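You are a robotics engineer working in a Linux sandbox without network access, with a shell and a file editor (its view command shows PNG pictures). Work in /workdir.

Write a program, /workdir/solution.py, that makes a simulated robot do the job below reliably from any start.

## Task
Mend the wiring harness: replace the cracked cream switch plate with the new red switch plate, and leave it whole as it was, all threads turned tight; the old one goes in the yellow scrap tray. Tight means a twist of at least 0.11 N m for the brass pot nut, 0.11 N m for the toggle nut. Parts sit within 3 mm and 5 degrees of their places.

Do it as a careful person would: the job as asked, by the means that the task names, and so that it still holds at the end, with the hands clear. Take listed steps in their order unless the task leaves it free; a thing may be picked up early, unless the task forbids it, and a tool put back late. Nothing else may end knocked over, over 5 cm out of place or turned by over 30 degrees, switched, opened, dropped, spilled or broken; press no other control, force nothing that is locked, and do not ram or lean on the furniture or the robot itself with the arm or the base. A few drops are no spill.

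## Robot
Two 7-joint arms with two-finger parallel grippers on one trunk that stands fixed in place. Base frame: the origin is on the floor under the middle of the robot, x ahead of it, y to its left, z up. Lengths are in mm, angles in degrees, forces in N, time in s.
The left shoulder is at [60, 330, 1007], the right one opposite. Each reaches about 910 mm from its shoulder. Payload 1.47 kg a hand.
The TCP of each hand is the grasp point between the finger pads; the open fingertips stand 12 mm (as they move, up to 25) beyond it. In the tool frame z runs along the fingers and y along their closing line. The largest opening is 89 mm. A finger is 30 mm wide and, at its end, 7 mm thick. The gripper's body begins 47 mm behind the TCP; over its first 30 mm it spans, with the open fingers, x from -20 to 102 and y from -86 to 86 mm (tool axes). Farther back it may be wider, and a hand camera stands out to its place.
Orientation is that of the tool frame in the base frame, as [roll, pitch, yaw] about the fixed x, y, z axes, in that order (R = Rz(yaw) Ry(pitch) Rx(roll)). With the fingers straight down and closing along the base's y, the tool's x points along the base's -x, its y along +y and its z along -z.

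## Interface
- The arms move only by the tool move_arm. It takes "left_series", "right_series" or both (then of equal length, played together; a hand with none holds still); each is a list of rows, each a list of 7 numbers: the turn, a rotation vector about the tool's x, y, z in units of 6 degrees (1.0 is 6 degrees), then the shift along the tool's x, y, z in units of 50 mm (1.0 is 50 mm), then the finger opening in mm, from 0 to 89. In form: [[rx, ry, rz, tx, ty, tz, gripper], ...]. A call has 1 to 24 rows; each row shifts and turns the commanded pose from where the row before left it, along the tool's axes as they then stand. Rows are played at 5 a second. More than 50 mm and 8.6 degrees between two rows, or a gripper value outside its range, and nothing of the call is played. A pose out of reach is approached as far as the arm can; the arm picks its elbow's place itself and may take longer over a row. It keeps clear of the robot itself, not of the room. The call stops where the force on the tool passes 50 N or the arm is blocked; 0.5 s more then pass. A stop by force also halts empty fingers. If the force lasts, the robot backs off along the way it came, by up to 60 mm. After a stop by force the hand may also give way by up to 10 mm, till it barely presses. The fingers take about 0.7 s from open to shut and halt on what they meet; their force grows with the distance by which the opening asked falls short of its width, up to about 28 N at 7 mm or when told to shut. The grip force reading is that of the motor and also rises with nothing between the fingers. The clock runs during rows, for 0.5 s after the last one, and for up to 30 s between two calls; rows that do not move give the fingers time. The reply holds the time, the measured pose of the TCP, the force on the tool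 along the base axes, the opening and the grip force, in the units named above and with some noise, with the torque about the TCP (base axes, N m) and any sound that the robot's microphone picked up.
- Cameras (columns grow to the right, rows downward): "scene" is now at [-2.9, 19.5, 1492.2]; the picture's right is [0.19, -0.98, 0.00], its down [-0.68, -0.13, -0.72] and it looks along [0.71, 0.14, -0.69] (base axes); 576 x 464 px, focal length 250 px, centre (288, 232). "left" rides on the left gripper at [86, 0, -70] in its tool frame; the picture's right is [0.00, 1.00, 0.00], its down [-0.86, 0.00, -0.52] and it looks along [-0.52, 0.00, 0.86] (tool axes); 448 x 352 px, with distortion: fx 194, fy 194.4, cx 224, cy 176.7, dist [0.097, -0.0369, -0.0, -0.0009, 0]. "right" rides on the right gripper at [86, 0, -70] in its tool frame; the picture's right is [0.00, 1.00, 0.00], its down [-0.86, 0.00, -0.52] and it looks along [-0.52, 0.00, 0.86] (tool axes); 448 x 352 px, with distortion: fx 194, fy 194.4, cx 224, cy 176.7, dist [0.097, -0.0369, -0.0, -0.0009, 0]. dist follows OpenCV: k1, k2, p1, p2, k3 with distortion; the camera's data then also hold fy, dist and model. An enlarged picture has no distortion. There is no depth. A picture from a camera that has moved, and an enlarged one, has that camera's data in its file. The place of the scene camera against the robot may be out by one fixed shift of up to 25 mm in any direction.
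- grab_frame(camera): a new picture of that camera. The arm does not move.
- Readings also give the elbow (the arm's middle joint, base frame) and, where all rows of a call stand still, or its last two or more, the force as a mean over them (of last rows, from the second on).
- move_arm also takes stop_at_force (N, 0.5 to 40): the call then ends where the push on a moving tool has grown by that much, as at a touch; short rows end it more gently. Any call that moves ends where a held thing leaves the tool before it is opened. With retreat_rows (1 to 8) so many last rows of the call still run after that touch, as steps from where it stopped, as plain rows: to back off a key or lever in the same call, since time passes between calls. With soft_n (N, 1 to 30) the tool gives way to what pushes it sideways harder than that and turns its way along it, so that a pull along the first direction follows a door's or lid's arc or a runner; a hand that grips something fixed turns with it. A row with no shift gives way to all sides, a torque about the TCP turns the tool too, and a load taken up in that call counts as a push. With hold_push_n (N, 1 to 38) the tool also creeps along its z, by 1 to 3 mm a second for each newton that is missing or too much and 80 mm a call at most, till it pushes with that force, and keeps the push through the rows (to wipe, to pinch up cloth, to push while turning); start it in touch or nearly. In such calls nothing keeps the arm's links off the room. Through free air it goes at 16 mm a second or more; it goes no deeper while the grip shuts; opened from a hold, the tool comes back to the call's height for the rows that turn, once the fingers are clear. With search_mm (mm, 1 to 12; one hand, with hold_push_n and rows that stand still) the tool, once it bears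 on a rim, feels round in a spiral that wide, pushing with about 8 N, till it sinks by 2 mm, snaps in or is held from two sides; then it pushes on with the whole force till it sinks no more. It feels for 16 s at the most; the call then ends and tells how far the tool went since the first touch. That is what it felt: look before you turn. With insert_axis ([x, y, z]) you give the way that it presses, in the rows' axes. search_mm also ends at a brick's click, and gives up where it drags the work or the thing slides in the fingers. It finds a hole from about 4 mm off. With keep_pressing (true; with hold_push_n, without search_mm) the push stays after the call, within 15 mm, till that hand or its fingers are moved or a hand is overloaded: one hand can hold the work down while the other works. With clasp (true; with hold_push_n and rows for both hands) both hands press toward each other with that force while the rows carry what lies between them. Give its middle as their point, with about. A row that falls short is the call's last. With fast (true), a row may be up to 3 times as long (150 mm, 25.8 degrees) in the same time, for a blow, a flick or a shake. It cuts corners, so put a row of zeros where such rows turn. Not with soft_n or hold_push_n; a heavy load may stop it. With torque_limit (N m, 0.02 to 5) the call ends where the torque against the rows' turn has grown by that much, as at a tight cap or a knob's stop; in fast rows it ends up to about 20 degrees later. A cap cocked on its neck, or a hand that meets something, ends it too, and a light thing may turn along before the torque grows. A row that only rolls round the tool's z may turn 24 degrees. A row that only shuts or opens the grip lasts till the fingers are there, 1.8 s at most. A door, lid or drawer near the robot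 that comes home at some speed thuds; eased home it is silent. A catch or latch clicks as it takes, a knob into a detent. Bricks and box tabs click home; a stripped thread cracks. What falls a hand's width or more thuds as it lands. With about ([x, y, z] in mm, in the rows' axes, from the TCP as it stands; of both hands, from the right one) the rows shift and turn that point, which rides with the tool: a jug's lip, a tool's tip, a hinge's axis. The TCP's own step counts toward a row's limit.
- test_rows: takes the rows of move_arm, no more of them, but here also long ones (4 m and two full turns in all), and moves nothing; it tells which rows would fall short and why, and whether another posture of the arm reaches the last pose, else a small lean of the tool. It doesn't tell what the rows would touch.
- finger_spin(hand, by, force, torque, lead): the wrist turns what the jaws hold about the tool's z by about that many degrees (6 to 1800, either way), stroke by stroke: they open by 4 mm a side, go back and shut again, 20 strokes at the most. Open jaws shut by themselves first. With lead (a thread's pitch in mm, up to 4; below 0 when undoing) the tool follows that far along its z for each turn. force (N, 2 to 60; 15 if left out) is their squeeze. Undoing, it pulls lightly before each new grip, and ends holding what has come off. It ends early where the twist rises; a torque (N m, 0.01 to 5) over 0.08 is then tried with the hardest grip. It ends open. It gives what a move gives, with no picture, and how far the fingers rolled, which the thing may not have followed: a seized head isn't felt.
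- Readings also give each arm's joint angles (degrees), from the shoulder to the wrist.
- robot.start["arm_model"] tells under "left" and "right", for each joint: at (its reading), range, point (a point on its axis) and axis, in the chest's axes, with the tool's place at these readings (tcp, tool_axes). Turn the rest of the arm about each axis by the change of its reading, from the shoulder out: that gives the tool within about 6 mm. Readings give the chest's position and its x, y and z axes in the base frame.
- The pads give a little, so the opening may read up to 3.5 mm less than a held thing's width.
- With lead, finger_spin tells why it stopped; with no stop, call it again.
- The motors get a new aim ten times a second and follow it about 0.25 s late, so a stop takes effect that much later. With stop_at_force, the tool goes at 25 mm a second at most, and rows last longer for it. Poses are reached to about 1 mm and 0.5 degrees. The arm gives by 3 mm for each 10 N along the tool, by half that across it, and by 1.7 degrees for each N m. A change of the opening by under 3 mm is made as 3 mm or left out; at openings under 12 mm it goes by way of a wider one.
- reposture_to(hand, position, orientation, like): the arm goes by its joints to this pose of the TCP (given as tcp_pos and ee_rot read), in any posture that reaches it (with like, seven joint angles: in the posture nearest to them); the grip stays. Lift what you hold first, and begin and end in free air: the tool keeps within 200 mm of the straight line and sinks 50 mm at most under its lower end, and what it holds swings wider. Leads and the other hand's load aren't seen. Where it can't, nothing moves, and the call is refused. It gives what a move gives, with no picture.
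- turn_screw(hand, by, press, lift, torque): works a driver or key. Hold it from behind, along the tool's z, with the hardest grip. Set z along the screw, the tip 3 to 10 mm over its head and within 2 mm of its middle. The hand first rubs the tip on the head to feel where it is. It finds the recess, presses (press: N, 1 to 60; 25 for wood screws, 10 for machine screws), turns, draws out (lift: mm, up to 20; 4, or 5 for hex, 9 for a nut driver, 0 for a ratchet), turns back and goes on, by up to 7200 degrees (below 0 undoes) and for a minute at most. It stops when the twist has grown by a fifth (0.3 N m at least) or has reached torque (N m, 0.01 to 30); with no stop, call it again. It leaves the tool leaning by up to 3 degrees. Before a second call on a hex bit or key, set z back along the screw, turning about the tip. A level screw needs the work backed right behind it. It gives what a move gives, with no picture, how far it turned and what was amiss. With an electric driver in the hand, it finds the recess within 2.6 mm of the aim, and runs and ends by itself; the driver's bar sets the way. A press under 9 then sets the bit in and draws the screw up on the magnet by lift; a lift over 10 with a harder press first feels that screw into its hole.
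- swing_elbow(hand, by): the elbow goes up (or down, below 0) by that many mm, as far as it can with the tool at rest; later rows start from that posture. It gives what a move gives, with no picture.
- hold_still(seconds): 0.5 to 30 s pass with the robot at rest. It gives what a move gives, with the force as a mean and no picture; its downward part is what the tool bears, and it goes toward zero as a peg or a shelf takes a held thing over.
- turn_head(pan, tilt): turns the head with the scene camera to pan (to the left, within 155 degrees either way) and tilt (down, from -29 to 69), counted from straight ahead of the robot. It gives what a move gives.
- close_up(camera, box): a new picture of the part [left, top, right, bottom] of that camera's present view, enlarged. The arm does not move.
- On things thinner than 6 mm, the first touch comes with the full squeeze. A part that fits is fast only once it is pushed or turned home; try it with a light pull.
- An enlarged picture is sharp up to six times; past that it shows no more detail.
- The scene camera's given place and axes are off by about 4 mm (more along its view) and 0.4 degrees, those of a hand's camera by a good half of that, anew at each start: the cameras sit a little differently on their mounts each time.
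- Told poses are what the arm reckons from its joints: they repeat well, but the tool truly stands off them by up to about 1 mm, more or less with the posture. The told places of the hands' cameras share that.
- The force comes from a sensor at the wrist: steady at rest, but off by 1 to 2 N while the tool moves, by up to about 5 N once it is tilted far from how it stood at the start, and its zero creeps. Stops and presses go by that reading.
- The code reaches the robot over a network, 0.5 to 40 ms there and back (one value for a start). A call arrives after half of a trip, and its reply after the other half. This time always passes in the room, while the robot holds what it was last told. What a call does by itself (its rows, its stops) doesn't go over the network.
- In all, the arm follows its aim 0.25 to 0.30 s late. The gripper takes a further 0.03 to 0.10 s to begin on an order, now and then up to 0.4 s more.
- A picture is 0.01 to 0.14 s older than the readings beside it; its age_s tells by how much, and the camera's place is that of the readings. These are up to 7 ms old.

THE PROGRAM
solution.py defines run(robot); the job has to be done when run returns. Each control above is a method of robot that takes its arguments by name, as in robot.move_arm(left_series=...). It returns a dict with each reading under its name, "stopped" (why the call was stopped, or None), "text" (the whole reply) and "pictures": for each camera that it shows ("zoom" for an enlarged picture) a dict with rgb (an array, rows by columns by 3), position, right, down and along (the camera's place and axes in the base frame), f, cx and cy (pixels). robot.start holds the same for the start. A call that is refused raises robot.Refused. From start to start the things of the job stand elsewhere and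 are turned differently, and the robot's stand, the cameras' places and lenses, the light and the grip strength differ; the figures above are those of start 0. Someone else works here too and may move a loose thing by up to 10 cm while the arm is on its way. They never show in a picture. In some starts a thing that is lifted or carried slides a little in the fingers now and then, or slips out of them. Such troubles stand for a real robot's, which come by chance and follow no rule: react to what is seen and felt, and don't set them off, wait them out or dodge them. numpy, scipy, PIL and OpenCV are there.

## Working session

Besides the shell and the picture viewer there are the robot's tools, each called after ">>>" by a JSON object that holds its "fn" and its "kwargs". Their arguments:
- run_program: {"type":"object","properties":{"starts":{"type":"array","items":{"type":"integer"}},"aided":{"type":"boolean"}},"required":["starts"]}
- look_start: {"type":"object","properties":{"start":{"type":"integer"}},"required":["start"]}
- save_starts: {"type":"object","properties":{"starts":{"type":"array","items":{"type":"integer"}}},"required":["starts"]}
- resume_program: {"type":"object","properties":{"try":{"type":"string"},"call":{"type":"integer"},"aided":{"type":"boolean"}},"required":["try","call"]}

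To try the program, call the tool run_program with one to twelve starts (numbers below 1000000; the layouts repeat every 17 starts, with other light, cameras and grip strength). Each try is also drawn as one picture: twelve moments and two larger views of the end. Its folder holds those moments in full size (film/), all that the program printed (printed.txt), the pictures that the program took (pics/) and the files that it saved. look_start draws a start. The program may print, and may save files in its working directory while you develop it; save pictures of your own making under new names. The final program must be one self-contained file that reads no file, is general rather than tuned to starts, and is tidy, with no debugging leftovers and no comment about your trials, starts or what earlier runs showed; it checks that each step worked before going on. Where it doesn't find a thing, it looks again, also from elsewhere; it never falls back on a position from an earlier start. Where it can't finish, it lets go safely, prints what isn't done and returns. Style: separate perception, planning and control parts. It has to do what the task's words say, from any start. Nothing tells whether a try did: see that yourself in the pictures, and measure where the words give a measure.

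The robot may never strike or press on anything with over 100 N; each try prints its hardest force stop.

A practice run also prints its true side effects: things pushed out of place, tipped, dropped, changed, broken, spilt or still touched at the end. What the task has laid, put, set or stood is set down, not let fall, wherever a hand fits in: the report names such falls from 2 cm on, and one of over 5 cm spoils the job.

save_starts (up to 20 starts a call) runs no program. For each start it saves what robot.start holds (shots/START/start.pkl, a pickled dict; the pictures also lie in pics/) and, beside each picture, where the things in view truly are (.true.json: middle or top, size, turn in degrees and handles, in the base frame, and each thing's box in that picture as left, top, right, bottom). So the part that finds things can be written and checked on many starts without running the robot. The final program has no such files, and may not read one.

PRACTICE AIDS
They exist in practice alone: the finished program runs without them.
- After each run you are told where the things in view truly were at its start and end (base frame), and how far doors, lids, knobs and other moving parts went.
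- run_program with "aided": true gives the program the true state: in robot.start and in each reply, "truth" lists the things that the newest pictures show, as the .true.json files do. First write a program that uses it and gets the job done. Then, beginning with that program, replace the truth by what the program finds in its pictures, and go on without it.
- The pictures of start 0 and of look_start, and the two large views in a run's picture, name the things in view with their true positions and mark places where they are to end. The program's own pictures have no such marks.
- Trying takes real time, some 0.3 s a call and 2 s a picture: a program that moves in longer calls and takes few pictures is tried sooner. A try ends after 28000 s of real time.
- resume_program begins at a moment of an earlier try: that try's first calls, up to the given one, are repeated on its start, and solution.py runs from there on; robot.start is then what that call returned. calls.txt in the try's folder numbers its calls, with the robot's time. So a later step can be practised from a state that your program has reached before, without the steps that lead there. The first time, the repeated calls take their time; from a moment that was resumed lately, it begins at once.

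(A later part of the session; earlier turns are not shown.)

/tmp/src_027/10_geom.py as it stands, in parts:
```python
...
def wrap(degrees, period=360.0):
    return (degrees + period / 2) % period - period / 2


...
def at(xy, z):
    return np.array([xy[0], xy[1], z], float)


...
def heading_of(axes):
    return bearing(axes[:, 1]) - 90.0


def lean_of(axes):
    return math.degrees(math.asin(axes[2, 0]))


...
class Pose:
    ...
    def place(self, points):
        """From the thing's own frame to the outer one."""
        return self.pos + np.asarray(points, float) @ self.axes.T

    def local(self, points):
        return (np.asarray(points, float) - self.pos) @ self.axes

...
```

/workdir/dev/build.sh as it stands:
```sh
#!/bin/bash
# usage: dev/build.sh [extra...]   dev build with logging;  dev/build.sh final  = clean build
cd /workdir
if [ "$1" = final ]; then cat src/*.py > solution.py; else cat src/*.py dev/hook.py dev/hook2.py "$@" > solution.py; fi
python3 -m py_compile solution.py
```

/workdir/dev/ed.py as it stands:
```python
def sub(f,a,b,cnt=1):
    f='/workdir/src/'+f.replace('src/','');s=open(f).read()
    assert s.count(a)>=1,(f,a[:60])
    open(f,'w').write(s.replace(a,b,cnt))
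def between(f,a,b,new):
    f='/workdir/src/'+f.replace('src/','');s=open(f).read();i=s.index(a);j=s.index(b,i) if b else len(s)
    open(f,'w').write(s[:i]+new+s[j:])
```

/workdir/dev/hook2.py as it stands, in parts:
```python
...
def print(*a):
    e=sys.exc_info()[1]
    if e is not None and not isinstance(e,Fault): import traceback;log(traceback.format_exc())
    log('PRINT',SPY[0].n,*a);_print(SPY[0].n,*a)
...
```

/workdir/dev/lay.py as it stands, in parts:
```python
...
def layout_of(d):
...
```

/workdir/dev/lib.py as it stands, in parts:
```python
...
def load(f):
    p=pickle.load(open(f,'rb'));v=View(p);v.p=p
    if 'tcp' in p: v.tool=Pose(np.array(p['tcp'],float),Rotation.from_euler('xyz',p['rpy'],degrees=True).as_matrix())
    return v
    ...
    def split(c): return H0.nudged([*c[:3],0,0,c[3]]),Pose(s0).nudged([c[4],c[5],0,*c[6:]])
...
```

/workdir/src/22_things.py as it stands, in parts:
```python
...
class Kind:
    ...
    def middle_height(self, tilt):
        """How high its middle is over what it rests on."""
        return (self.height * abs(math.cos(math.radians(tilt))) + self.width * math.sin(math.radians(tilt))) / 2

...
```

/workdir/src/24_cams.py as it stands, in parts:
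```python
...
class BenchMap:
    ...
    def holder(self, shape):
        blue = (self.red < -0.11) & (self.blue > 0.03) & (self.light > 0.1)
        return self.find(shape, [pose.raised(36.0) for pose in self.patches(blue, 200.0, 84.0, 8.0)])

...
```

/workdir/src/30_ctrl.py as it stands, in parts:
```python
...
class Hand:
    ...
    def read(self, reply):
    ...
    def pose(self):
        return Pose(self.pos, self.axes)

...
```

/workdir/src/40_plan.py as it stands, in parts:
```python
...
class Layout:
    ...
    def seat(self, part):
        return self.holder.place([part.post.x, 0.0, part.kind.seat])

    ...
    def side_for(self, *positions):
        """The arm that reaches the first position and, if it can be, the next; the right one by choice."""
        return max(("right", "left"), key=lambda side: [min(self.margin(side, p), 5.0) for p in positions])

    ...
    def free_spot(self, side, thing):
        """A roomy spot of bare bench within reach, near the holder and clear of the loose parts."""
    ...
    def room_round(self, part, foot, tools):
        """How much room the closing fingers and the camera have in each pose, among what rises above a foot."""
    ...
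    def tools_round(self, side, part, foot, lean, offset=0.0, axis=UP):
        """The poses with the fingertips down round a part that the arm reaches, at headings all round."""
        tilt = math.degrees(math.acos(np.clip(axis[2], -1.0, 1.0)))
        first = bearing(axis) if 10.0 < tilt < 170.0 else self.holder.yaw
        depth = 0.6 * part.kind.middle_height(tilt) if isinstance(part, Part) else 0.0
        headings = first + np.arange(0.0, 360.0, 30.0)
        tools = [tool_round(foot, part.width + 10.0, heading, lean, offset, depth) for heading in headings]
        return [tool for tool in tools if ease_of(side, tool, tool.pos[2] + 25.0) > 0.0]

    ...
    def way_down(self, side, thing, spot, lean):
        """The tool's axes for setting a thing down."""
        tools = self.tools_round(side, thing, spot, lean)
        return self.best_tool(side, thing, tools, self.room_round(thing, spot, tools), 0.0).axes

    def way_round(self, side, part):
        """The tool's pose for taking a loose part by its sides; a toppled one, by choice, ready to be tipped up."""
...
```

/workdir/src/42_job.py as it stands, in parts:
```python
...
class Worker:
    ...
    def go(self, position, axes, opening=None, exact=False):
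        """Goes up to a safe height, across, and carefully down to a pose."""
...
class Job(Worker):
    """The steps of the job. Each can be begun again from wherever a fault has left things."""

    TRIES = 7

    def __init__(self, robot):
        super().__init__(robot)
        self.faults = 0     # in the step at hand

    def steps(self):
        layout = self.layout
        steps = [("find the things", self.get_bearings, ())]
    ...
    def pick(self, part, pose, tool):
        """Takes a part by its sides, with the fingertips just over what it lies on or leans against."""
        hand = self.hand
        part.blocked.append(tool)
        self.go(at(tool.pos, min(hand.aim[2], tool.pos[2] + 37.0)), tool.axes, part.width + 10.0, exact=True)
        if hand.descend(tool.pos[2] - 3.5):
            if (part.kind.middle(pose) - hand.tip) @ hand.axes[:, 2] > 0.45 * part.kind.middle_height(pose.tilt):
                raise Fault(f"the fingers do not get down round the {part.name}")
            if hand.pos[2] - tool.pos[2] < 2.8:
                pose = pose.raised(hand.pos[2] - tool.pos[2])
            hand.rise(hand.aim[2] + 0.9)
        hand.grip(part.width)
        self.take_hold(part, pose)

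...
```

```bash
cd /workdir; python3 - <<'E'
import sys; sys.path.insert(0,'dev')
from ed import *
between('42_job.py','''        """Takes a part by its sides, with''','''        self.go(at(tool.pos, min(hand.aim[2], tool''','''        """Takes a part by its sides, with the fingertips just over what it lies on or leans against.

        After each failure a shallower grip is risked: if it does not hold, it shakes the part into another place.
        """
        hand, shortfall = self.hand, 0.8 + 0.7 * len(part.blocked)
        part.blocked.append(tool)
''')
sub('42_job.py','> 0.45 * part.kind.middle_height(pose.tilt):','> shortfall:')
sub('40_plan.py','np.arange(0.0, 360.0, 30.0)','np.arange(0.0, 360.0, 15.0)')
sub('42_job.py','TRIES = 7','TRIES = 10')
E
dev/build.sh final; cat dev/lay.py
```

```text
import pickle,glob,sys,json,time,re,os
for _f in sorted(glob.glob('/workdir/src/*.py')): exec(open(_f).read())
np.set_printoptions(precision=1,suppress=True,linewidth=200)
HS={0:(590,-10),3:(590,-10),1:(440,-10),2:(540,-110),5:(540,-110),8:(540,-110),4:(490,-60),6:(640,-60),7:(490,-110),16:(490,-110),9:(640,-10),10:(540,-60),11:(590,-60),12:(540,-10),13:(440,-110),14:(590,-160),15:(490,40)}
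def layout_of(d):
    f=sorted(glob.glob(d+'/pics/*_zoom.json'))[0];p=json.load(open(f));p['rgb']=cv2.imread(f[:-4]+'png')[...,::-1]
    bench=BenchMap(View(p));L=Layout();H=HS[int(d.split('start')[1])%17]
    found={"holder": bench.holder(L.holder_outline), "tray": bench.tray(), "new plate": bench.new_plate()}
    L.holder=Pose(at(H,944.),yawed(90));err=found['holder'].pos-L.holder.pos
    L.tray=Pose(at(found["tray"].pos-err,900),found["tray"].axes)
    plate=Pose(at(found["new plate"].pos-err,917),found["new plate"].axes)
    behind=-np.sign(plate.local(L.holder.pos)[1])
    L.new_plate.pose,L.rest=plate,plate.nudged([0,REST_OFFSET*behind,-REST_HEIGHT,0,0,0])
    L.board=Pose(np.array([H[0]+62,H[1]-178,908.]))
    L.spots=bench.view.at_height(bench.points.reshape(-1,3),900+err[2])-err
    L.room,L.covered=bench.floor_plan(found['holder'],(L.things()+TRAY.placed(L.tray)).placed(Pose(err)))
    return L
def plan(L,marks=[],s=1.0):
    im=np.zeros((int(330*s),int(750*s),3),np.uint8);H=L.holder.pos
    P=lambda p:(int((H[1]+270-p[1])*s),int((H[0]+220-p[0])*s))
    for p,r,c in zip(L.spots,L.room,L.covered):
        q=P(p);cv2.rectangle(im,q,(q[0]+3,q[1]+3),(0,0,160) if c else (int(min(r*3+30,130)),)*3 if r>0 else (0,0,0),-1)
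    for p in L.things().roofs(): cv2.circle(im,P(p),0,(255,255-int(min(255,(p[2]-900)*4)),0),-1)
    for k,p in enumerate(marks): cv2.circle(im,P(p),10,(0,255,255),1);cv2.putText(im,str(k),(P(p)[0]-4,P(p)[1]+4),0,0.4,(0,255,255),1)
    return im
if __name__=='__main__':
  ims=[]
  for d in sys.argv[1:]:
    L=layout_of('/workdir/runs/'+d);marks=[];t=time.time()
    for part in L.parts:
        side=L.side_for(L.seat(part));spot=L.free_spot(side,part);ax=L.way_down(side,part,spot,0)
        tools=L.tools_round(side,part,spot,0.)
        print(side[0],spot[:2],'h%.0f room%.1f'%(heading_of(ax),L.room_round(part,spot,tools).max()),end=' | ')
        part.fitted=False;part.pose=Pose(spot);marks.append(spot)
    print('%.1fs'%(time.time()-t));ims.append(plan(L,marks))
  cv2.imwrite('/tmp/m.png',np.vstack([np.hstack(ims[k:k+2]) for k in range(0,len(ims),2)]))
```

```bash
cd /workdir; export OMP_NUM_THREADS=1; cat > dev/nom.py <<'E'
__name__='x'
exec(open('/workdir/dev/lay.py').read())
from multiprocessing import Pool
D={}
for d in sorted(glob.glob('/workdir/runs/*')):
    if int(d.split('/')[-1][:3]) in (24,25,26,28,29,38,22,23,21) and glob.glob(d+'/pics/*_zoom.json'): D[int(d.split('start')[1])%17]=d
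def one(k):
    try: L=layout_of(D[k])
    except Exception as e: return '%d %s %r'%(k,D[k],e)
    out='%2d '%k;t=time.time()
    for part in L.parts:
        side=L.side_for(L.seat(part));spot=L.free_spot(side,part);ax=L.way_down(side,part,spot,0)
        part.fitted=False;part.pose=Pose(spot);part.h=heading_of(ax)
    t1=time.time()-t;t=time.time()
    for part in L.parts:
        side=L.side_for(part.pose.pos,L.seat(part));tool=L.way_round(side,part);off=tool.local(part.foot)[0]
        out+='%s%d,%d h%.0f/%.0f%s r%.0f|'%(side[0],*(part.pose.pos-L.holder.pos)[:2],wrap(part.h),wrap(heading_of(tool.axes)),(' L%.0f O%.0f'%(lean_of(tool.axes),off) if abs(off)>1 else ''),L.room_round(part,part.foot,[tool])[0])
    return out+' %.0fs %.0fs'%(t1,time.time()-t)
import __main__;__main__.one=one;one.__module__='__main__'
for r in Pool(2).map(one,sorted(D)): print(r)
E
python3 dev/nom.py
```

```text
 0 r10,-313 h-90/-90 r6|r62,-313 h-90/-90 r6|r113,-313 h-90/-90 r6|r16,-362 h-90/-90 r6|r68,-365 h-90/-90 r6|r13,-416 h-90/-90 r6|r122,-368 h-90/-90 r6| 1s 1s
 1 r2,-313 h-90/-90 r6|r53,-313 h-90/-90 r6|r101,-313 h-90/-90 r5|r2,-361 h-90/-90 r6|r53,-364 h-90/-90 r6|r156,-322 h-90/-90 r6|r107,-367 h-90/-90 r6| 1s 1s
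 2 r7,-314 h-90/-90 r6|r58,-314 h-90/-90 r6|r109,-314 h-90/-90 r6|r31,-356 h-90/-90 r6|r82,-359 h-90/-90 r6|r7,-404 h-90/-90 r6|r155,-344 h-90/-90 r6| 1s 1s
 3 r8,-313 h-90/-90 r6|r60,-313 h-90/-90 r6|r11,-361 h-90/-90 r6|r111,-313 h-90/-90 r6|r63,-364 h-90/-90 r6|r8,-416 h-90/-90 r6|r117,-367 h-90/-90 r6| 1s 1s
 4 r4,-314 h-90/-90 r6|r55,-314 h-90/-90 r6|r103,-314 h-90/-90 r5|r4,-362 h-90/-90 r6|r55,-365 h-90/-90 r6|r155,-329 h-90/-90 r6|r109,-368 h-90/-90 r6| 1s 1s
 5 r3,-318 h-90/-90 r6|r54,-318 h-90/-90 r6|r102,-321 h-90/-90 r5|r6,-366 h-90/-90 r6|r57,-369 h-90/-90 r6|r153,-336 h-90/-90 r6|r111,-375 h-90/-90 r6| 1s 1s
 6 r11,-321 h-90/-90 r6|r63,-318 h-90/-90 r6|r11,-370 h-90/-90 r6|r59,-367 h-90/-90 r6|r38,-412 h-90/-90 r6|r11,-457 h-90/-90 r6|r-24,-282 h-90/-90 r6| 1s 1s
 7 r7,-315 h-90/-90 r6|r59,-315 h-90/-90 r6|r107,-315 h-90/-90 r5|r7,-363 h-90/-90 r6|r59,-366 h-90/-90 r6|r159,-333 h-90/-90 r6|r113,-369 h-90/-90 r6| 1s 1s
 8 r6,-313 h-90/-90 r6|r57,-313 h-90/-90 r6|r108,-313 h-90/-90 r6|r30,-355 h-90/-90 r6|r81,-358 h-90/-90 r6|r3,-403 h-90/-90 r6|r156,-337 h-90/-90 r6| 1s 1s
 9 r7,-312 h-90/-90 r6|r58,-312 h-90/-90 r6|r7,-360 h-90/-90 r6|r55,-360 h-90/-90 r6|l-62,11 h0/0 r5|r7,-415 h-90/-90 r6|r62,-415 h-90/-90 r6| 5s 1s
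10 r3,-321 h-90/-90 r6|r55,-321 h-90/-90 r6|r103,-321 h-90/-90 r5|r3,-369 h-90/-90 r6|r55,-372 h-90/-90 r6|r154,-336 h-90/-90 r6|r109,-375 h-90/-90 r6| 1s 1s
11 r4,-321 h-90/-90 r6|r55,-321 h-90/-90 r6|r104,-318 h-90/-90 r5|r4,-370 h-90/-90 r6|r55,-373 h-90/-90 r6|r110,-373 h-90/-90 r6|r4,-424 h-90/-90 r6| 1s 1s
12 r3,-326 h-90/-90 r6|r55,-326 h-90/-90 r6|r103,-326 h-90/-90 r5|r3,-374 h-90/-90 r6|r55,-377 h-90/-90 r6|r158,-326 h-90/-90 r6|r109,-380 h-90/-90 r6| 1s 1s
13 r6,-312 h-90/-90 r6|r57,-312 h-90/-90 r6|r108,-315 h-90/-90 r6|r30,-354 h-90/-90 r6|r81,-357 h-90/-90 r6|r3,-402 h-90/-90 r6|r156,-339 h-90/-90 r6| 1s 1s
14 r-38,137 h-105/-105 r6|r117,-276 h-90/-90 r6|r-41,248 h-60/-60 r6|r69,-267 h-60/-60 r6|r-44,188 h-180/-180 r6|r15,125 h-90/-90 r6|r-59,-96 h-165/-165 r5| 2s 2s
15 r6,-311 h-90/-90 r6|r57,-311 h-90/-90 r6|r12,-359 h-90/-90 r6|r107,-314 h-90/-90 r6|r62,-362 h-90/-90 r6|r3,-412 h-90/-90 r6|r116,-368 h-90/-90 r6| 1s 1s
```

```bash
cd /workdir; dev/build.sh final; python3 dev/lint.py | head -3; rm -rf /tmp/src_041; cp -r src /tmp/src_041; wc -l solution.py
```

```text
unused []
move 844 undefined ['ROW_SHIFT', 'ROW_TURN'] unused []
travel 866 undefined ['ROW_SHIFT'] unused []
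1955 solution.py
```

>>> {"fn": "run_program", "kwargs": {"starts": [31,32,33,34,35,36,37,43]}}

```text
start 31: the program ran to its end; ended at 1128 s after 741 calls; force stops 0; side effects: none; picture: runs/041_start31/film.png
truly, at the start (base frame, mm): new red switch plate middle [709.0, -159.0, 916.0], turned -93.0 degrees; black dress washer middle [590.0, -160.0, 946.0], turned -90.0 degrees; black dress washer middle [590.0, -214.0, 946.0], turned -90.0 degrees; dome knob middle [590.0, -160.0, 964.0], turned -90.0 degrees; dome knob middle [590.0, -214.0, 964.0], turned -90.0 degrees; toggle nut middle [590.0, -104.0, 947.0], turned -90.0 degrees; cracked cream switch plate middle [590.0, -160.0, 943.0], turned -90.0 degrees; scrap top [681.0, 30.0, 904.0], turned -91.0 degrees; harness holder middle [590.0, -160.0, 935.0], turned -90.0 degrees
truly, at the end (base frame, mm): new red switch plate middle [588.0, -162.0, 943.0], turned -90.0 degrees; black dress washer middle [588.0, -162.0, 946.0], turned -86.0 degrees; black dress washer middle [587.0, -216.0, 946.0], turned -137.0 degrees; brass pot nut middle [588.0, -162.0, 951.0], turned -87.0 degrees; dome knob middle [588.0, -162.0, 964.0], turned -90.0 degrees; dome knob middle [588.0, -216.0, 964.0], turned -90.0 degrees; toggle nut middle [588.0, -106.0, 947.0], turned -87.0 degrees; cracked cream switch plate middle [681.0, 28.0, 905.0], turned -1.0 degrees; scrap top [681.0, 30.0, 904.0], turned -91.0 degrees
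truly, parts that move: buffing wheel turns from 0 (shut) to 360 (open) degrees: 0 at the start, 0 to 0 on the way, 0 at the end
brass pot nut: tight with 0.19 N m
brass pot nut: tight with 0.20 N m
toggle nut: tight with 0.23 N m
Done.

start 32: the program ran to its end; ended at 1173 s after 788 calls; force stops 0; side effects: none; picture: runs/041_start32/film.png
truly, at the start (base frame, mm): new red switch plate middle [611.0, 51.0, 916.0], turned -93.0 degrees; black dress washer middle [490.0, 40.0, 946.0], turned -90.0 degrees; black dress washer middle [490.0, -14.0, 946.0], turned -90.0 degrees; dome knob middle [490.0, 40.0, 964.0], turned -90.0 degrees; dome knob middle [490.0, -14.0, 964.0], turned -90.0 degrees; toggle nut middle [490.0, 96.0, 947.0], turned -90.0 degrees; cracked cream switch plate middle [490.0, 40.0, 943.0], turned -90.0 degrees; scrap top [548.0, 230.0, 904.0], turned -100.0 degrees; peg board middle [552.0, -138.0, 910.0], turned -90.0 degrees; harness holder middle [490.0, 40.0, 935.0], turned -90.0 degrees; yellow scrap tray middle [548.0, 230.0, 912.0], turned -100.0 degrees; plate rest middle [637.0, 49.0, 907.0], turned -93.0 degrees
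truly, at the end (base frame, mm): new red switch plate middle [489.0, 40.0, 943.0], turned -90.0 degrees; black dress washer middle [489.0, 39.0, 946.0], turned -105.0 degrees; black dress washer middle [489.0, -14.0, 946.0], turned -88.0 degrees; brass pot nut middle [489.0, 40.0, 951.0], turned -92.0 degrees; dome knob middle [489.0, 40.0, 964.0], turned -90.0 degrees; dome knob middle [489.0, -14.0, 964.0], turned -91.0 degrees; toggle nut middle [489.0, 96.0, 947.0], turned -87.0 degrees; cracked cream switch plate middle [548.0, 228.0, 905.0], turned -9.0 degrees; scrap top [548.0, 230.0, 904.0], turned -100.0 degrees; yellow scrap tray middle [548.0, 230.0, 912.0], turned -100.0 degrees; peg board middle [552.0, -138.0, 910.0], turned -90.0 degrees
truly, parts that move: buffing wheel turns from 0 (shut) to 360 (open) degrees: 0 at the start, 0 to 0 on the way, 0 at the end; cleaner start key slides from 0 (shut) to 2 (open) mm: -0 at the start, -0 to -0 on the way, -0 at the end; cleaner lid turns from 0 (shut) to 105 (open) degrees: -0 at the start, -0 to -0 on the way, -0 at the end
brass pot nut: tight with 0.20 N m
put back a brass pot nut: the fingers closed to 5.6 mm where 17 mm were expected
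brass pot nut: tight with 0.20 N m
toggle nut: tight with 0.24 N m
Done.

start 33: the program ran to its end; ended at 1243 s after 785 calls; force stops 0; side effects: none; picture: runs/041_start33/film.png
truly, at the start (base frame, mm): new red switch plate middle [584.0, -115.0, 916.0], turned -90.0 degrees; black dress washer middle [490.0, -110.0, 946.0], turned -90.0 degrees; black dress washer middle [490.0, -164.0, 946.0], turned -90.0 degrees; dome knob middle [490.0, -110.0, 964.0], turned -90.0 degrees; dome knob middle [490.0, -164.0, 964.0], turned -90.0 degrees; toggle nut middle [490.0, -54.0, 947.0], turned -90.0 degrees; cracked cream switch plate middle [490.0, -110.0, 943.0], turned -90.0 degrees; scrap top [554.0, 76.0, 904.0], turned -85.0 degrees; yellow scrap tray middle [554.0, 76.0, 912.0], turned -85.0 degrees; harness holder middle [490.0, -110.0, 935.0], turned -90.0 degrees; peg board middle [552.0, -288.0, 910.0], turned -90.0 degrees; plate rest middle [610.0, -115.0, 907.0], turned -90.0 degrees
truly, at the end (base frame, mm): new red switch plate middle [490.0, -108.0, 943.0], turned -90.0 degrees; black dress washer middle [489.0, -108.0, 946.0], turned -91.0 degrees; black dress washer middle [489.0, -162.0, 946.0], turned -92.0 degrees; brass pot nut middle [489.0, -108.0, 951.0], turned -84.0 degrees; dome knob middle [489.0, -108.0, 964.0], turned -90.0 degrees; dome knob middle [489.0, -162.0, 964.0], turned -91.0 degrees; toggle nut middle [489.0, -52.0, 947.0], turned 0.0 degrees; cracked cream switch plate middle [553.0, 77.0, 905.0], turned 5.0 degrees; scrap top [554.0, 76.0, 904.0], turned -85.0 degrees; peg board middle [553.0, -289.0, 910.0], turned -90.0 degrees; harness holder middle [489.0, -108.0, 935.0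], turned -90.0 degrees
truly, parts that move: buffer power key slides from 0 (shut) to 2 (open) mm: -0 at the start, -0 to -0 on the way, -0 at the end; cleaner start key slides from 0 (shut) to 2 (open) mm: -0 at the start, -0 to -0 on the way, -0 at the end; cleaner lid turns from 0 (shut) to 105 (open) degrees: -0 at the start, -0 to -0 on the way, -0 at the end; buffing wheel turns from 0 (shut) to 360 (open) degrees: 0 at the start, 0 to 0 on the way, 0 at the end
brass pot nut: tight with 0.20 N m
brass pot nut: tight with 0.20 N m
put back a toggle nut: it slipped out of the fingers
put back a toggle nut: the fingers do not get down round the toggle nut
toggle nut: tight with 0.25 N m
Done.

start 34: the program ran to its end; ended at 1171 s after 751 calls; force stops 0; side effects: none; picture: runs/041_start34/film.png
truly, at the start (base frame, mm): new red switch plate middle [706.0, 0.0, 916.0], turned -79.0 degrees; black dress washer middle [590.0, -10.0, 946.0], turned -90.0 degrees; black dress washer middle [590.0, -64.0, 946.0], turned -90.0 degrees; dome knob middle [590.0, -10.0, 964.0], turned -90.0 degrees; dome knob middle [590.0, -64.0, 964.0], turned -90.0 degrees; toggle nut middle [590.0, 46.0, 947.0], turned -90.0 degrees; cracked cream switch plate middle [590.0, -10.0, 943.0], turned -90.0 degrees; scrap top [636.0, 183.0, 904.0], turned -88.0 degrees; yellow scrap tray middle [636.0, 183.0, 912.0], turned -88.0 degrees; harness holder middle [590.0, -10.0, 935.0], turned -90.0 degrees; peg board middle [652.0, -188.0, 910.0], turned -90.0 degrees
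truly, at the end (base frame, mm): new red switch plate middle [590.0, -10.0, 943.0], turned -90.0 degrees; black dress washer middle [591.0, -10.0, 946.0], turned -90.0 degrees; black dress washer middle [590.0, -64.0, 946.0], turned -91.0 degrees; brass pot nut middle [590.0, -10.0, 951.0], turned -88.0 degrees; dome knob middle [590.0, -10.0, 964.0], turned -90.0 degrees; dome knob middle [590.0, -64.0, 964.0], turned -90.0 degrees; toggle nut middle [590.0, 46.0, 947.0], turned -87.0 degrees; cracked cream switch plate middle [636.0, 182.0, 905.0], turned 3.0 degrees; scrap top [636.0, 183.0, 904.0], turned -88.0 degrees
truly, parts that move: buffing wheel turns from 0 (shut) to 360 (open) degrees: 0 at the start, 0 to 0 on the way, 0 at the end; cleaner lid turns from 0 (shut) to 105 (open) degrees: -0 at the start, -0 to -0 on the way, -0 at the end
brass pot nut: tight with 0.20 N m
brass pot nut: tight with 0.21 N m
toggle nut: tight with 0.20 N m
Done.

start 35: the program ran to its end; ended at 1174 s after 744 calls; force stops 0; side effects: none; picture: runs/041_start35/film.png
truly, at the start (base frame, mm): new red switch plate middle [553.0, -14.0, 916.0], turned -85.0 degrees; black dress washer middle [440.0, -10.0, 946.0], turned -90.0 degrees; black dress washer middle [440.0, -64.0, 946.0], turned -90.0 degrees; dome knob middle [440.0, -10.0, 964.0], turned -90.0 degrees; dome knob middle [440.0, -64.0, 964.0], turned -90.0 degrees; toggle nut middle [440.0, 46.0, 947.0], turned -90.0 degrees; cracked cream switch plate middle [440.0, -10.0, 943.0], turned -90.0 degrees; scrap top [529.0, 167.0, 904.0], turned -83.0 degrees; yellow scrap tray middle [529.0, 167.0, 912.0], turned -83.0 degrees; harness holder middle [440.0, -10.0,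 935.0], turned -90.0 degrees; peg board middle [502.0, -188.0, 910.0], turned -90.0 degrees; plate rest middle [579.0, -12.0, 907.0], turned -85.0 degrees
truly, at the end (base frame, mm): new red switch plate middle [440.0, -12.0, 943.0], turned -90.0 degrees; black dress washer middle [440.0, -12.0, 946.0], turned -90.0 degrees; black dress washer middle [439.0, -66.0, 946.0], turned -90.0 degrees; brass pot nut middle [440.0, -12.0, 951.0], turned -86.0 degrees; dome knob middle [440.0, -12.0, 964.0], turned -90.0 degrees; dome knob middle [440.0, -66.0, 964.0], turned -90.0 degrees; toggle nut middle [440.0, 44.0, 947.0], turned -85.0 degrees; cracked cream switch plate middle [530.0, 165.0, 905.0], turned 7.0 degrees; scrap top [529.0, 167.0, 904.0], turned -83.0 degrees; peg board middle [502.0, -188.0, 910.0], turned -90.0 degrees; yellow scrap tray middle [529.0, 167.0, 912.0], turned -83.0 degrees
truly, parts that move: buffing wheel turns from 0 (shut) to 360 (open) degrees: 0 at the start, 0 to 0 on the way, 0 at the end; cleaner start key slides from 0 (shut) to 2 (open) mm: -0 at the start, -0 to -0 on the way, -0 at the end; cleaner lid turns from 0 (shut) to 105 (open) degrees: -0 at the start, -0 to -0 on the way, -0 at the end
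take off a washer: the fingers closed to 30.7 mm where 26 mm were expected
brass pot nut: tight with 0.21 N m
brass pot nut: tight with 0.19 N m
toggle nut: tight with 0.19 N m
Done.

start 36: the program ran to its end; ended at 1146 s after 759 calls; force stops 0; side effects: none; picture: runs/041_start36/film.png
truly, at the start (base frame, mm): new red switch plate middle [648.0, -107.0, 916.0], turned -97.0 degrees; black dress washer middle [540.0, -110.0, 946.0], turned -90.0 degrees; black dress washer middle [540.0, -164.0, 946.0], turned -90.0 degrees; dome knob middle [540.0, -110.0, 964.0], turned -90.0 degrees; dome knob middle [540.0, -164.0, 964.0], turned -90.0 degrees; toggle nut middle [540.0, -54.0, 947.0], turned -90.0 degrees; cracked cream switch plate middle [540.0, -110.0, 943.0], turned -90.0 degrees; scrap top [600.0, 82.0, 904.0], turned -87.0 degrees; harness holder middle [540.0, -110.0, 935.0], turned -90.0 degrees; yellow scrap tray middle [600.0, 82.0, 912.0], turned -87.0 degrees; peg board middle [602.0, -288.0, 910.0], turned -90.0 degrees
truly, at the end (base frame, mm): new red switch plate middle [540.0, -109.0, 943.0], turned -90.0 degrees; black dress washer middle [540.0, -109.0, 946.0], turned -71.0 degrees; black dress washer middle [540.0, -163.0, 946.0], turned -90.0 degrees; brass pot nut middle [540.0, -109.0, 951.0], turned -87.0 degrees; dome knob middle [540.0, -109.0, 964.0], turned -106.0 degrees; dome knob middle [540.0, -163.0, 964.0], turned -91.0 degrees; toggle nut middle [540.0, -53.0, 947.0], turned -85.0 degrees; cracked cream switch plate middle [599.0, 84.0, 905.0], turned 4.0 degrees; scrap top [600.0, 82.0, 904.0], turned -87.0 degrees; peg board middle [602.0, -288.0, 910.0], turned -90.0 degrees
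truly, parts that move: buffing wheel turns from 0 (shut) to 360 (open) degrees: 0 at the start, 0 to 0 on the way, 0 at the end; cleaner lid turns from 0 (shut) to 105 (open) degrees: -0 at the start, -0 to -0 on the way, -0 at the end
brass pot nut: tight with 0.18 N m
brass pot nut: tight with 0.19 N m
toggle nut: tight with 0.20 N m
Done.

start 37: the program ran to its end; ended at 688 s after 440 calls; force stops 0; side effects: none; picture: runs/041_start37/film.png
truly, at the start (base frame, mm): new red switch plate middle [708.0, 18.0, 916.0], turned -94.0 degrees; black dress washer middle [590.0, -10.0, 946.0], turned -90.0 degrees; black dress washer middle [590.0, -64.0, 946.0], turned -90.0 degrees; dome knob middle [590.0, -10.0, 964.0], turned -90.0 degrees; dome knob middle [590.0, -64.0, 964.0], turned -90.0 degrees; toggle nut middle [590.0, 46.0, 947.0], turned -90.0 degrees; cracked cream switch plate middle [590.0, -10.0, 943.0], turned -90.0 degrees; scrap top [664.0, 187.0, 904.0], turned -84.0 degrees; harness holder middle [590.0, -10.0, 935.0], turned -90.0 degrees; peg board middle [652.0, -188.0, 910.0], turned -90.0 degrees
truly, at the end (base frame, mm): new red switch plate middle [589.0, -8.0, 955.0], turned -90.0 degrees; black dress washer middle [598.0, -430.0, 902.0], turned -91.0 degrees; black dress washer middle [704.0, -381.0, 902.0], turned -90.0 degrees; dome knob middle [649.0, -327.0, 909.0], turned -90.0 degrees; brass pot nut middle [598.0, -375.0, 902.0], turned -67.0 degrees; dome knob middle [598.0, -327.0, 909.0], turned -90.0 degrees; toggle nut middle [650.0, -378.0, 903.0], turned -67.0 degrees; cracked cream switch plate middle [664.0, 190.0, 905.0], turned 6.0 degrees; scrap top [664.0, 188.0, 904.0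], turned -84.0 degrees
truly, parts that move: buffing wheel turns from 0 (shut) to 360 (open) degrees: 0 at the start, 0 to 0 on the way, 0 at the end; cleaner lid turns from 0 (shut) to 105 (open) degrees: -0 at the start, -0 to -0 on the way, -0 at the end
fit the new plate: the new plate does not pass over its post
fit the new plate: the new plate does not go onto its posts
fit the new plate: the new plate does not pass over its post
fit the new plate: the new plate does not pass over its post
fit the new plate: the new plate does not pass over its post
fit the new plate: the new plate does not pass over its post
fit the new plate: the new plate does not pass over its post
fit the new plate: the new plate does not pass over its post
fit the new plate: the new plate does not pass over its post
fit the new plate: the new plate does not pass over its post
Not done: fit the new plate; put back a washer; put back a washer; put back a brass pot nut; put back a brass pot nut; put back a toggle nut; put back a knob; put back a knob

start 43: the program ran to its end; ended at 1288 s after 815 calls; force stops 0; side effects: none; picture: runs/041_start43/film.png
truly, at the start (base frame, mm): new red switch plate middle [726.0, -8.0, 916.0], turned -94.0 degrees; black dress washer middle [640.0, -10.0, 946.0], turned -90.0 degrees; black dress washer middle [640.0, -64.0, 946.0], turned -90.0 degrees; dome knob middle [640.0, -10.0, 964.0], turned -90.0 degrees; dome knob middle [640.0, -64.0, 964.0], turned -90.0 degrees; toggle nut middle [640.0, 46.0, 947.0], turned -90.0 degrees; cracked cream switch plate middle [640.0, -10.0, 943.0], turned -90.0 degrees; scrap top [683.0, 174.0, 904.0], turned -84.0 degrees; harness holder middle [640.0, -10.0, 935.0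], turned -90.0 degrees; yellow scrap tray middle [683.0, 174.0, 912.0], turned -84.0 degrees; peg board middle [702.0, -188.0, 910.0], turned -90.0 degrees
truly, at the end (base frame, mm): new red switch plate middle [640.0, -10.0, 943.0], turned -90.0 degrees; black dress washer middle [639.0, -10.0, 946.0], turned -90.0 degrees; brass pot nut middle [639.0, -10.0, 951.0], turned -89.0 degrees; dome knob middle [639.0, -10.0, 964.0], turned -90.0 degrees; dome knob middle [640.0, -64.0, 964.0], turned -90.0 degrees; toggle nut middle [639.0, 46.0, 947.0], turned 3.0 degrees; cracked cream switch plate middle [681.0, 175.0, 905.0], turned 6.0 degrees; scrap top [683.0, 174.0, 904.0], turned -84.0 degrees
truly, parts that move: buffing wheel turns from 0 (shut) to 360 (open) degrees: 0 at the start, 0 to 0 on the way, 0 at the end
take off a knob: the bench is not bare there
take off a knob: the bench is not bare there
take off a toggle nut: the bench is not bare there
take off a washer: the fingers closed to 30.4 mm where 26 mm were expected
take off a washer: the fingers closed to 30.8 mm where 26 mm were expected
brass pot nut: tight with 0.21 N m
brass pot nut: tight with 0.18 N m
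toggle nut: tight with 0.24 N m
Done.
```

```bash
cd /workdir; cat dev/im.py; ls runs/041_start37/pics | grep png | tail -32 | tr '\n' ' '; sed -n '325,375p' runs/041_start37/calls.txt | tr '\n' ';'
```

```text
import sys,cv2,numpy as np,glob
d=sys.argv[1];cols=int(sys.argv[2]);sc=float(sys.argv[3])
ims=[]
for n in sys.argv[4:]:
    f=glob.glob('/workdir/runs/%s/pics/%03d_*.png'%(d,int(n)))[0]
    im=cv2.resize(cv2.imread(f),None,fx=sc,fy=sc,interpolation=cv2.INTER_CUBIC if sc>1 else cv2.INTER_AREA)
    cv2.putText(im,n,(3,14),0,0.45,(0,255,0),1);ims.append(im)
h=max(i.shape[0] for i in ims);w=max(i.shape[1] for i in ims)
M=np.zeros(((len(ims)+cols-1)//cols*h,cols*w,3),np.uint8)
for k,i in enumerate(ims): M[k//cols*h:k//cols*h+i.shape[0],k%cols*w:k%cols*w+i.shape[1]]=i
cv2.imwrite('/tmp/m.png',M)
050_zoom.png 069_zoom.png 074_zoom.png 146_zoom.png 150_zoom.png 219_zoom.png 223_zoom.png 287_zoom.png 292_zoom.png 312_zoom.png 316_zoom.png 336_zoom.png 340_zoom.png 346_zoom.png 348_zoom.png 350_zoom.png 353_zoom.png 366_zoom.png 376_zoom.png 378_zoom.png 383_zoom.png 394_zoom.png 403_zoom.png 407_zoom.png 420_zoom.png 428_zoom.png 436_zoom.png 444_zoom.png 453_zoom.png 461_zoom.png 469_zoom.png 478_zoom.png 325 532.0 s move_arm;326 532.9 s move_arm;327 534.1 s move_arm;328 535.2 s move_arm;329 540.6 s move_arm;330 540.6 s close_up;331 544.0 s move_arm;332 544.0 s close_up;333 546.4 s move_arm;334 548.7 s move_arm;335 549.7 s move_arm;336 550.5 s reposture_to;337 550.5 s close_up;338 551.6 s move_arm;339 552.4 s reposture_to;340 554.2 s move_arm;341 556.5 s move_arm;342 558.0 s move_arm;343 559.8 s move_arm;344 560.6 s move_arm;345 562.4 s move_arm;346 565.3 s move_arm;347 567.1 s move_arm;348 567.1 s close_up;349 569.0 s move_arm;350 569.7 s reposture_to;351 572.8 s move_arm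;352 573.5 s move_arm;353 574.5 s move_arm;354 575.5 s move_arm;355 576.6 s move_arm;356 576.7 s close_up;357 578.5 s move_arm;358 579.3 s reposture_to;359 582.5 s move_arm;360 582.5 s close_up;361 583.5 s move_arm;362 584.5 s move_arm;363 585.5 s move_arm;364 586.6 s move_arm;365 588.5 s move_arm;366 595.9 s move_arm;367 596.7 s reposture_to;368 597.4 s move_arm;369 598.6 s move_arm;370 599.6 s move_arm;371 600.7 s move_arm;372 600.7 s close_up;373 602.8 s move_arm;374 603.5 s reposture_to;375 606.6 s move_arm;
```

View /workdir/runs/041_start37/film.png

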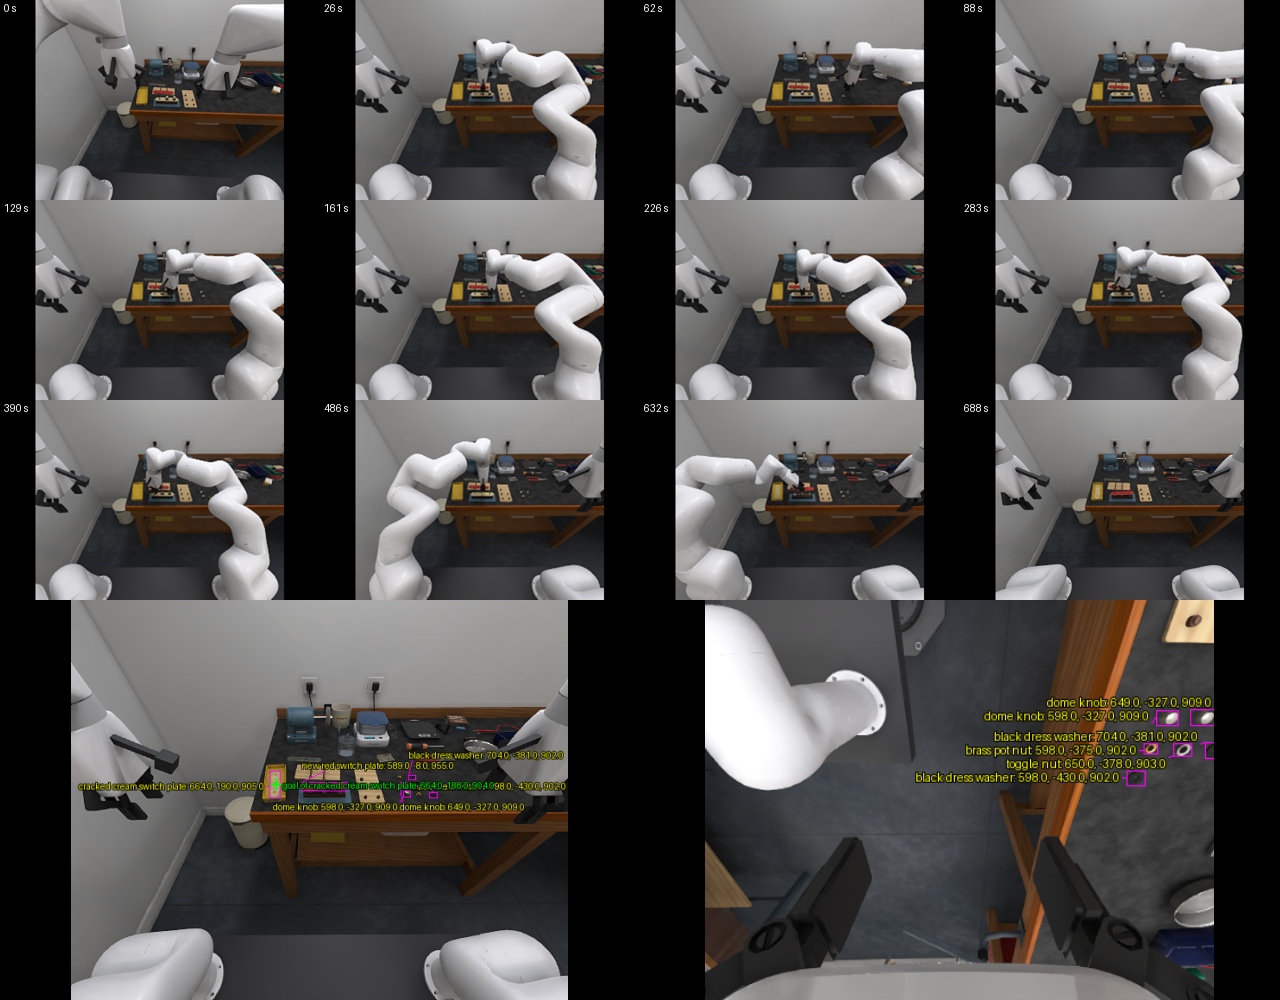

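```bash
cd /workdir; python3 dev/im.py 041_start37 3 1 383 394 403 407 420 428; for k in 383 394 403 407 420 428; do python3 -c "
import json;p=json.load(open('runs/041_start37/pics/${k}_zoom.json'));print($k,p['position'],p['along'],p['f'])"; done
```

```text
383 [708.6, 13.5, 1072.9] [-0.0081, -0.224, -0.9745] 304.6
394 [545.9, 25.9, 1128.2] [0.0095, -0.2404, -0.9707] 283.2
403 [543.7, 27.8, 1128.0] [0.009, -0.2411, -0.9705] 281.4
407 [586.4, -12.3, 1091.3] [0.0028, -0.2425, -0.9702] 555.3
420 [545.5, 26.7, 1127.5] [0.001, -0.2418, -0.9703] 280.9
428 [544.1, 27.5, 1128.5] [0.001, -0.2416, -0.9703] 282.2
```

View /tmp/m.png

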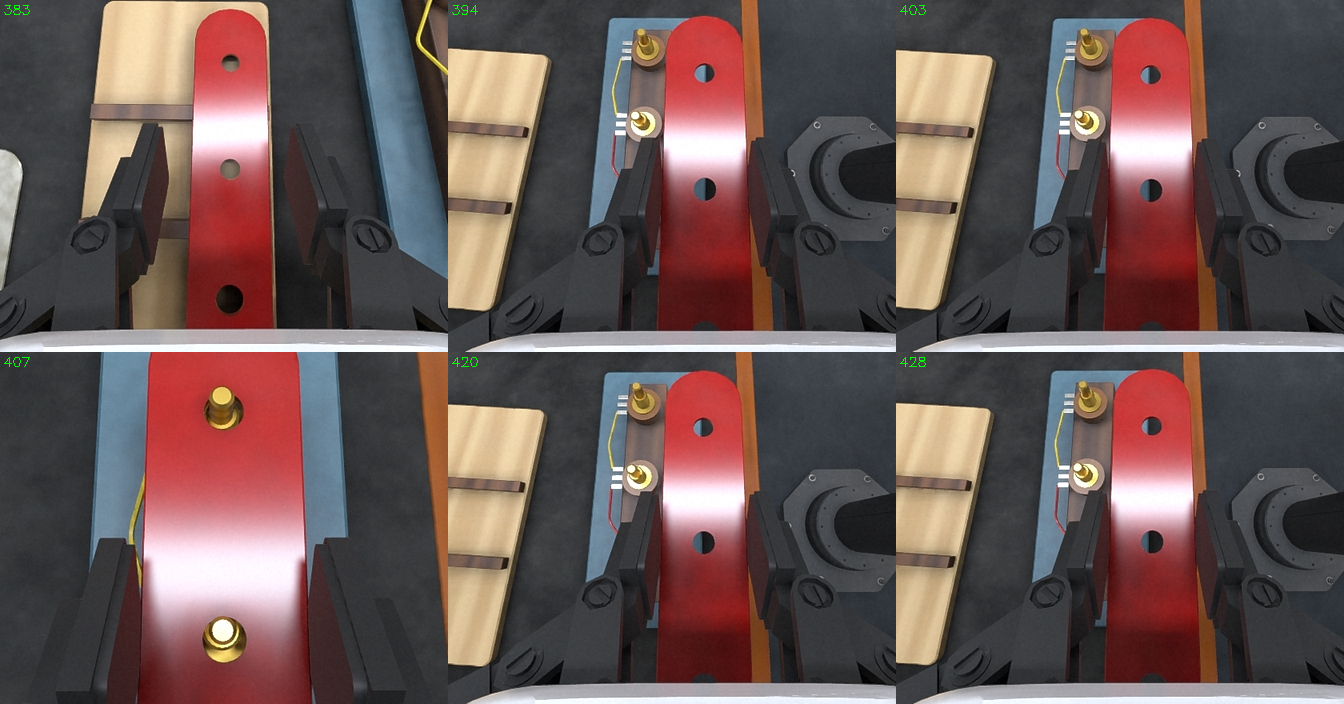

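```bash
cd /workdir; cat > dev/fitp.py <<'E'

# ---- dev: only fit the new plate ----
def steps(job):
    L=job.layout;job.felt_height=944.0
    for k,p in enumerate(L.parts): p.fitted=False;p.pose=Pose(np.array([600.+50*(k%3),-400-50*(k//3),900]))
    L.old_plate.fitted=False;L.old_plate.pose=Pose(np.array([2000.,0,900]))
    return [("find",job.get_bearings,()),("use",job.use,("left",)),("fit",job.fit_new_plate,())]
Job.steps=steps;Job.TRIES=3;Job.withdraw=lambda job:None
E
dev/build.sh dev/fitp.py; sed -n '322,334p' runs/041_start37/calls.txt | tr '\n' ';'
```

```text
322 525.7 s move_arm;323 528.2 s move_arm;324 531.2 s move_arm;325 532.0 s move_arm;326 532.9 s move_arm;327 534.1 s move_arm;328 535.2 s move_arm;329 540.6 s move_arm;330 540.6 s close_up;331 544.0 s move_arm;332 544.0 s close_up;333 546.4 s move_arm;334 548.7 s move_arm;
```

>>> {"fn": "resume_program", "kwargs": {"try": "041_start37", "call": 332, "aided": true}}

```text
start 37: the program ran to its end; ended at 640 s after 58 calls; force stops 0; side effects: none; picture: runs/042_start37/film.png
truly, at the start (base frame, mm): new red switch plate middle [708.0, 18.0, 916.0], turned -94.0 degrees; black dress washer middle [590.0, -10.0, 946.0], turned -90.0 degrees; black dress washer middle [590.0, -64.0, 946.0], turned -90.0 degrees; dome knob middle [590.0, -10.0, 964.0], turned -90.0 degrees; dome knob middle [590.0, -64.0, 964.0], turned -90.0 degrees; toggle nut middle [590.0, 46.0, 947.0], turned -90.0 degrees; cracked cream switch plate middle [590.0, -10.0, 943.0], turned -90.0 degrees; scrap top [664.0, 187.0, 904.0], turned -84.0 degrees; harness holder middle [590.0, -10.0, 935.0], turned -90.0 degrees; peg board middle [652.0, -188.0, 910.0], turned -90.0 degrees
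truly, at the end (base frame, mm): new red switch plate middle [589.0, -10.0, 943.0], turned -90.0 degrees; black dress washer middle [598.0, -430.0, 902.0], turned -91.0 degrees; black dress washer middle [704.0, -381.0, 902.0], turned -90.0 degrees; dome knob middle [649.0, -327.0, 909.0], turned -90.0 degrees; brass pot nut middle [598.0, -375.0, 902.0], turned -67.0 degrees; dome knob middle [598.0, -327.0, 909.0], turned -90.0 degrees; toggle nut middle [650.0, -378.0, 903.0], turned -67.0 degrees; cracked cream switch plate middle [664.0, 190.0, 905.0], turned 6.0 degrees; scrap top [664.0, 188.0, 904.0], turned -84.0 degrees; harness holder middle [589.0, -10.0, 935.0], turned -90.0 degrees; plate rest middle [734.0, 16.0, 907.0], turned -94.0 degrees; peg board middle [652.0, -188.0, 910.0], turned -90.0 degrees; yellow scrap tray middle [664.0, 188.0, 912.0], turned -84.0 degrees; dull control plate middle [840.0, 80.0, 901.0], turned -95.0 degrees; water beaker middle [900.0, -120.0, 960.0], turned -90.0 degrees; old bridge plate middle [840.0, -300.0, 906.0], turned -78.0 degrees
truly, parts that move: buffing wheel turns from 0 (shut) to 360 (open) degrees: 0 at the start, 0 to 0 on the way, 0 at the end; cleaner lid turns from 0 (shut) to 105 (open) degrees: -0 at the start, -0 to -0 on the way, -0 at the end
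58 Done.
clock 640.3
```

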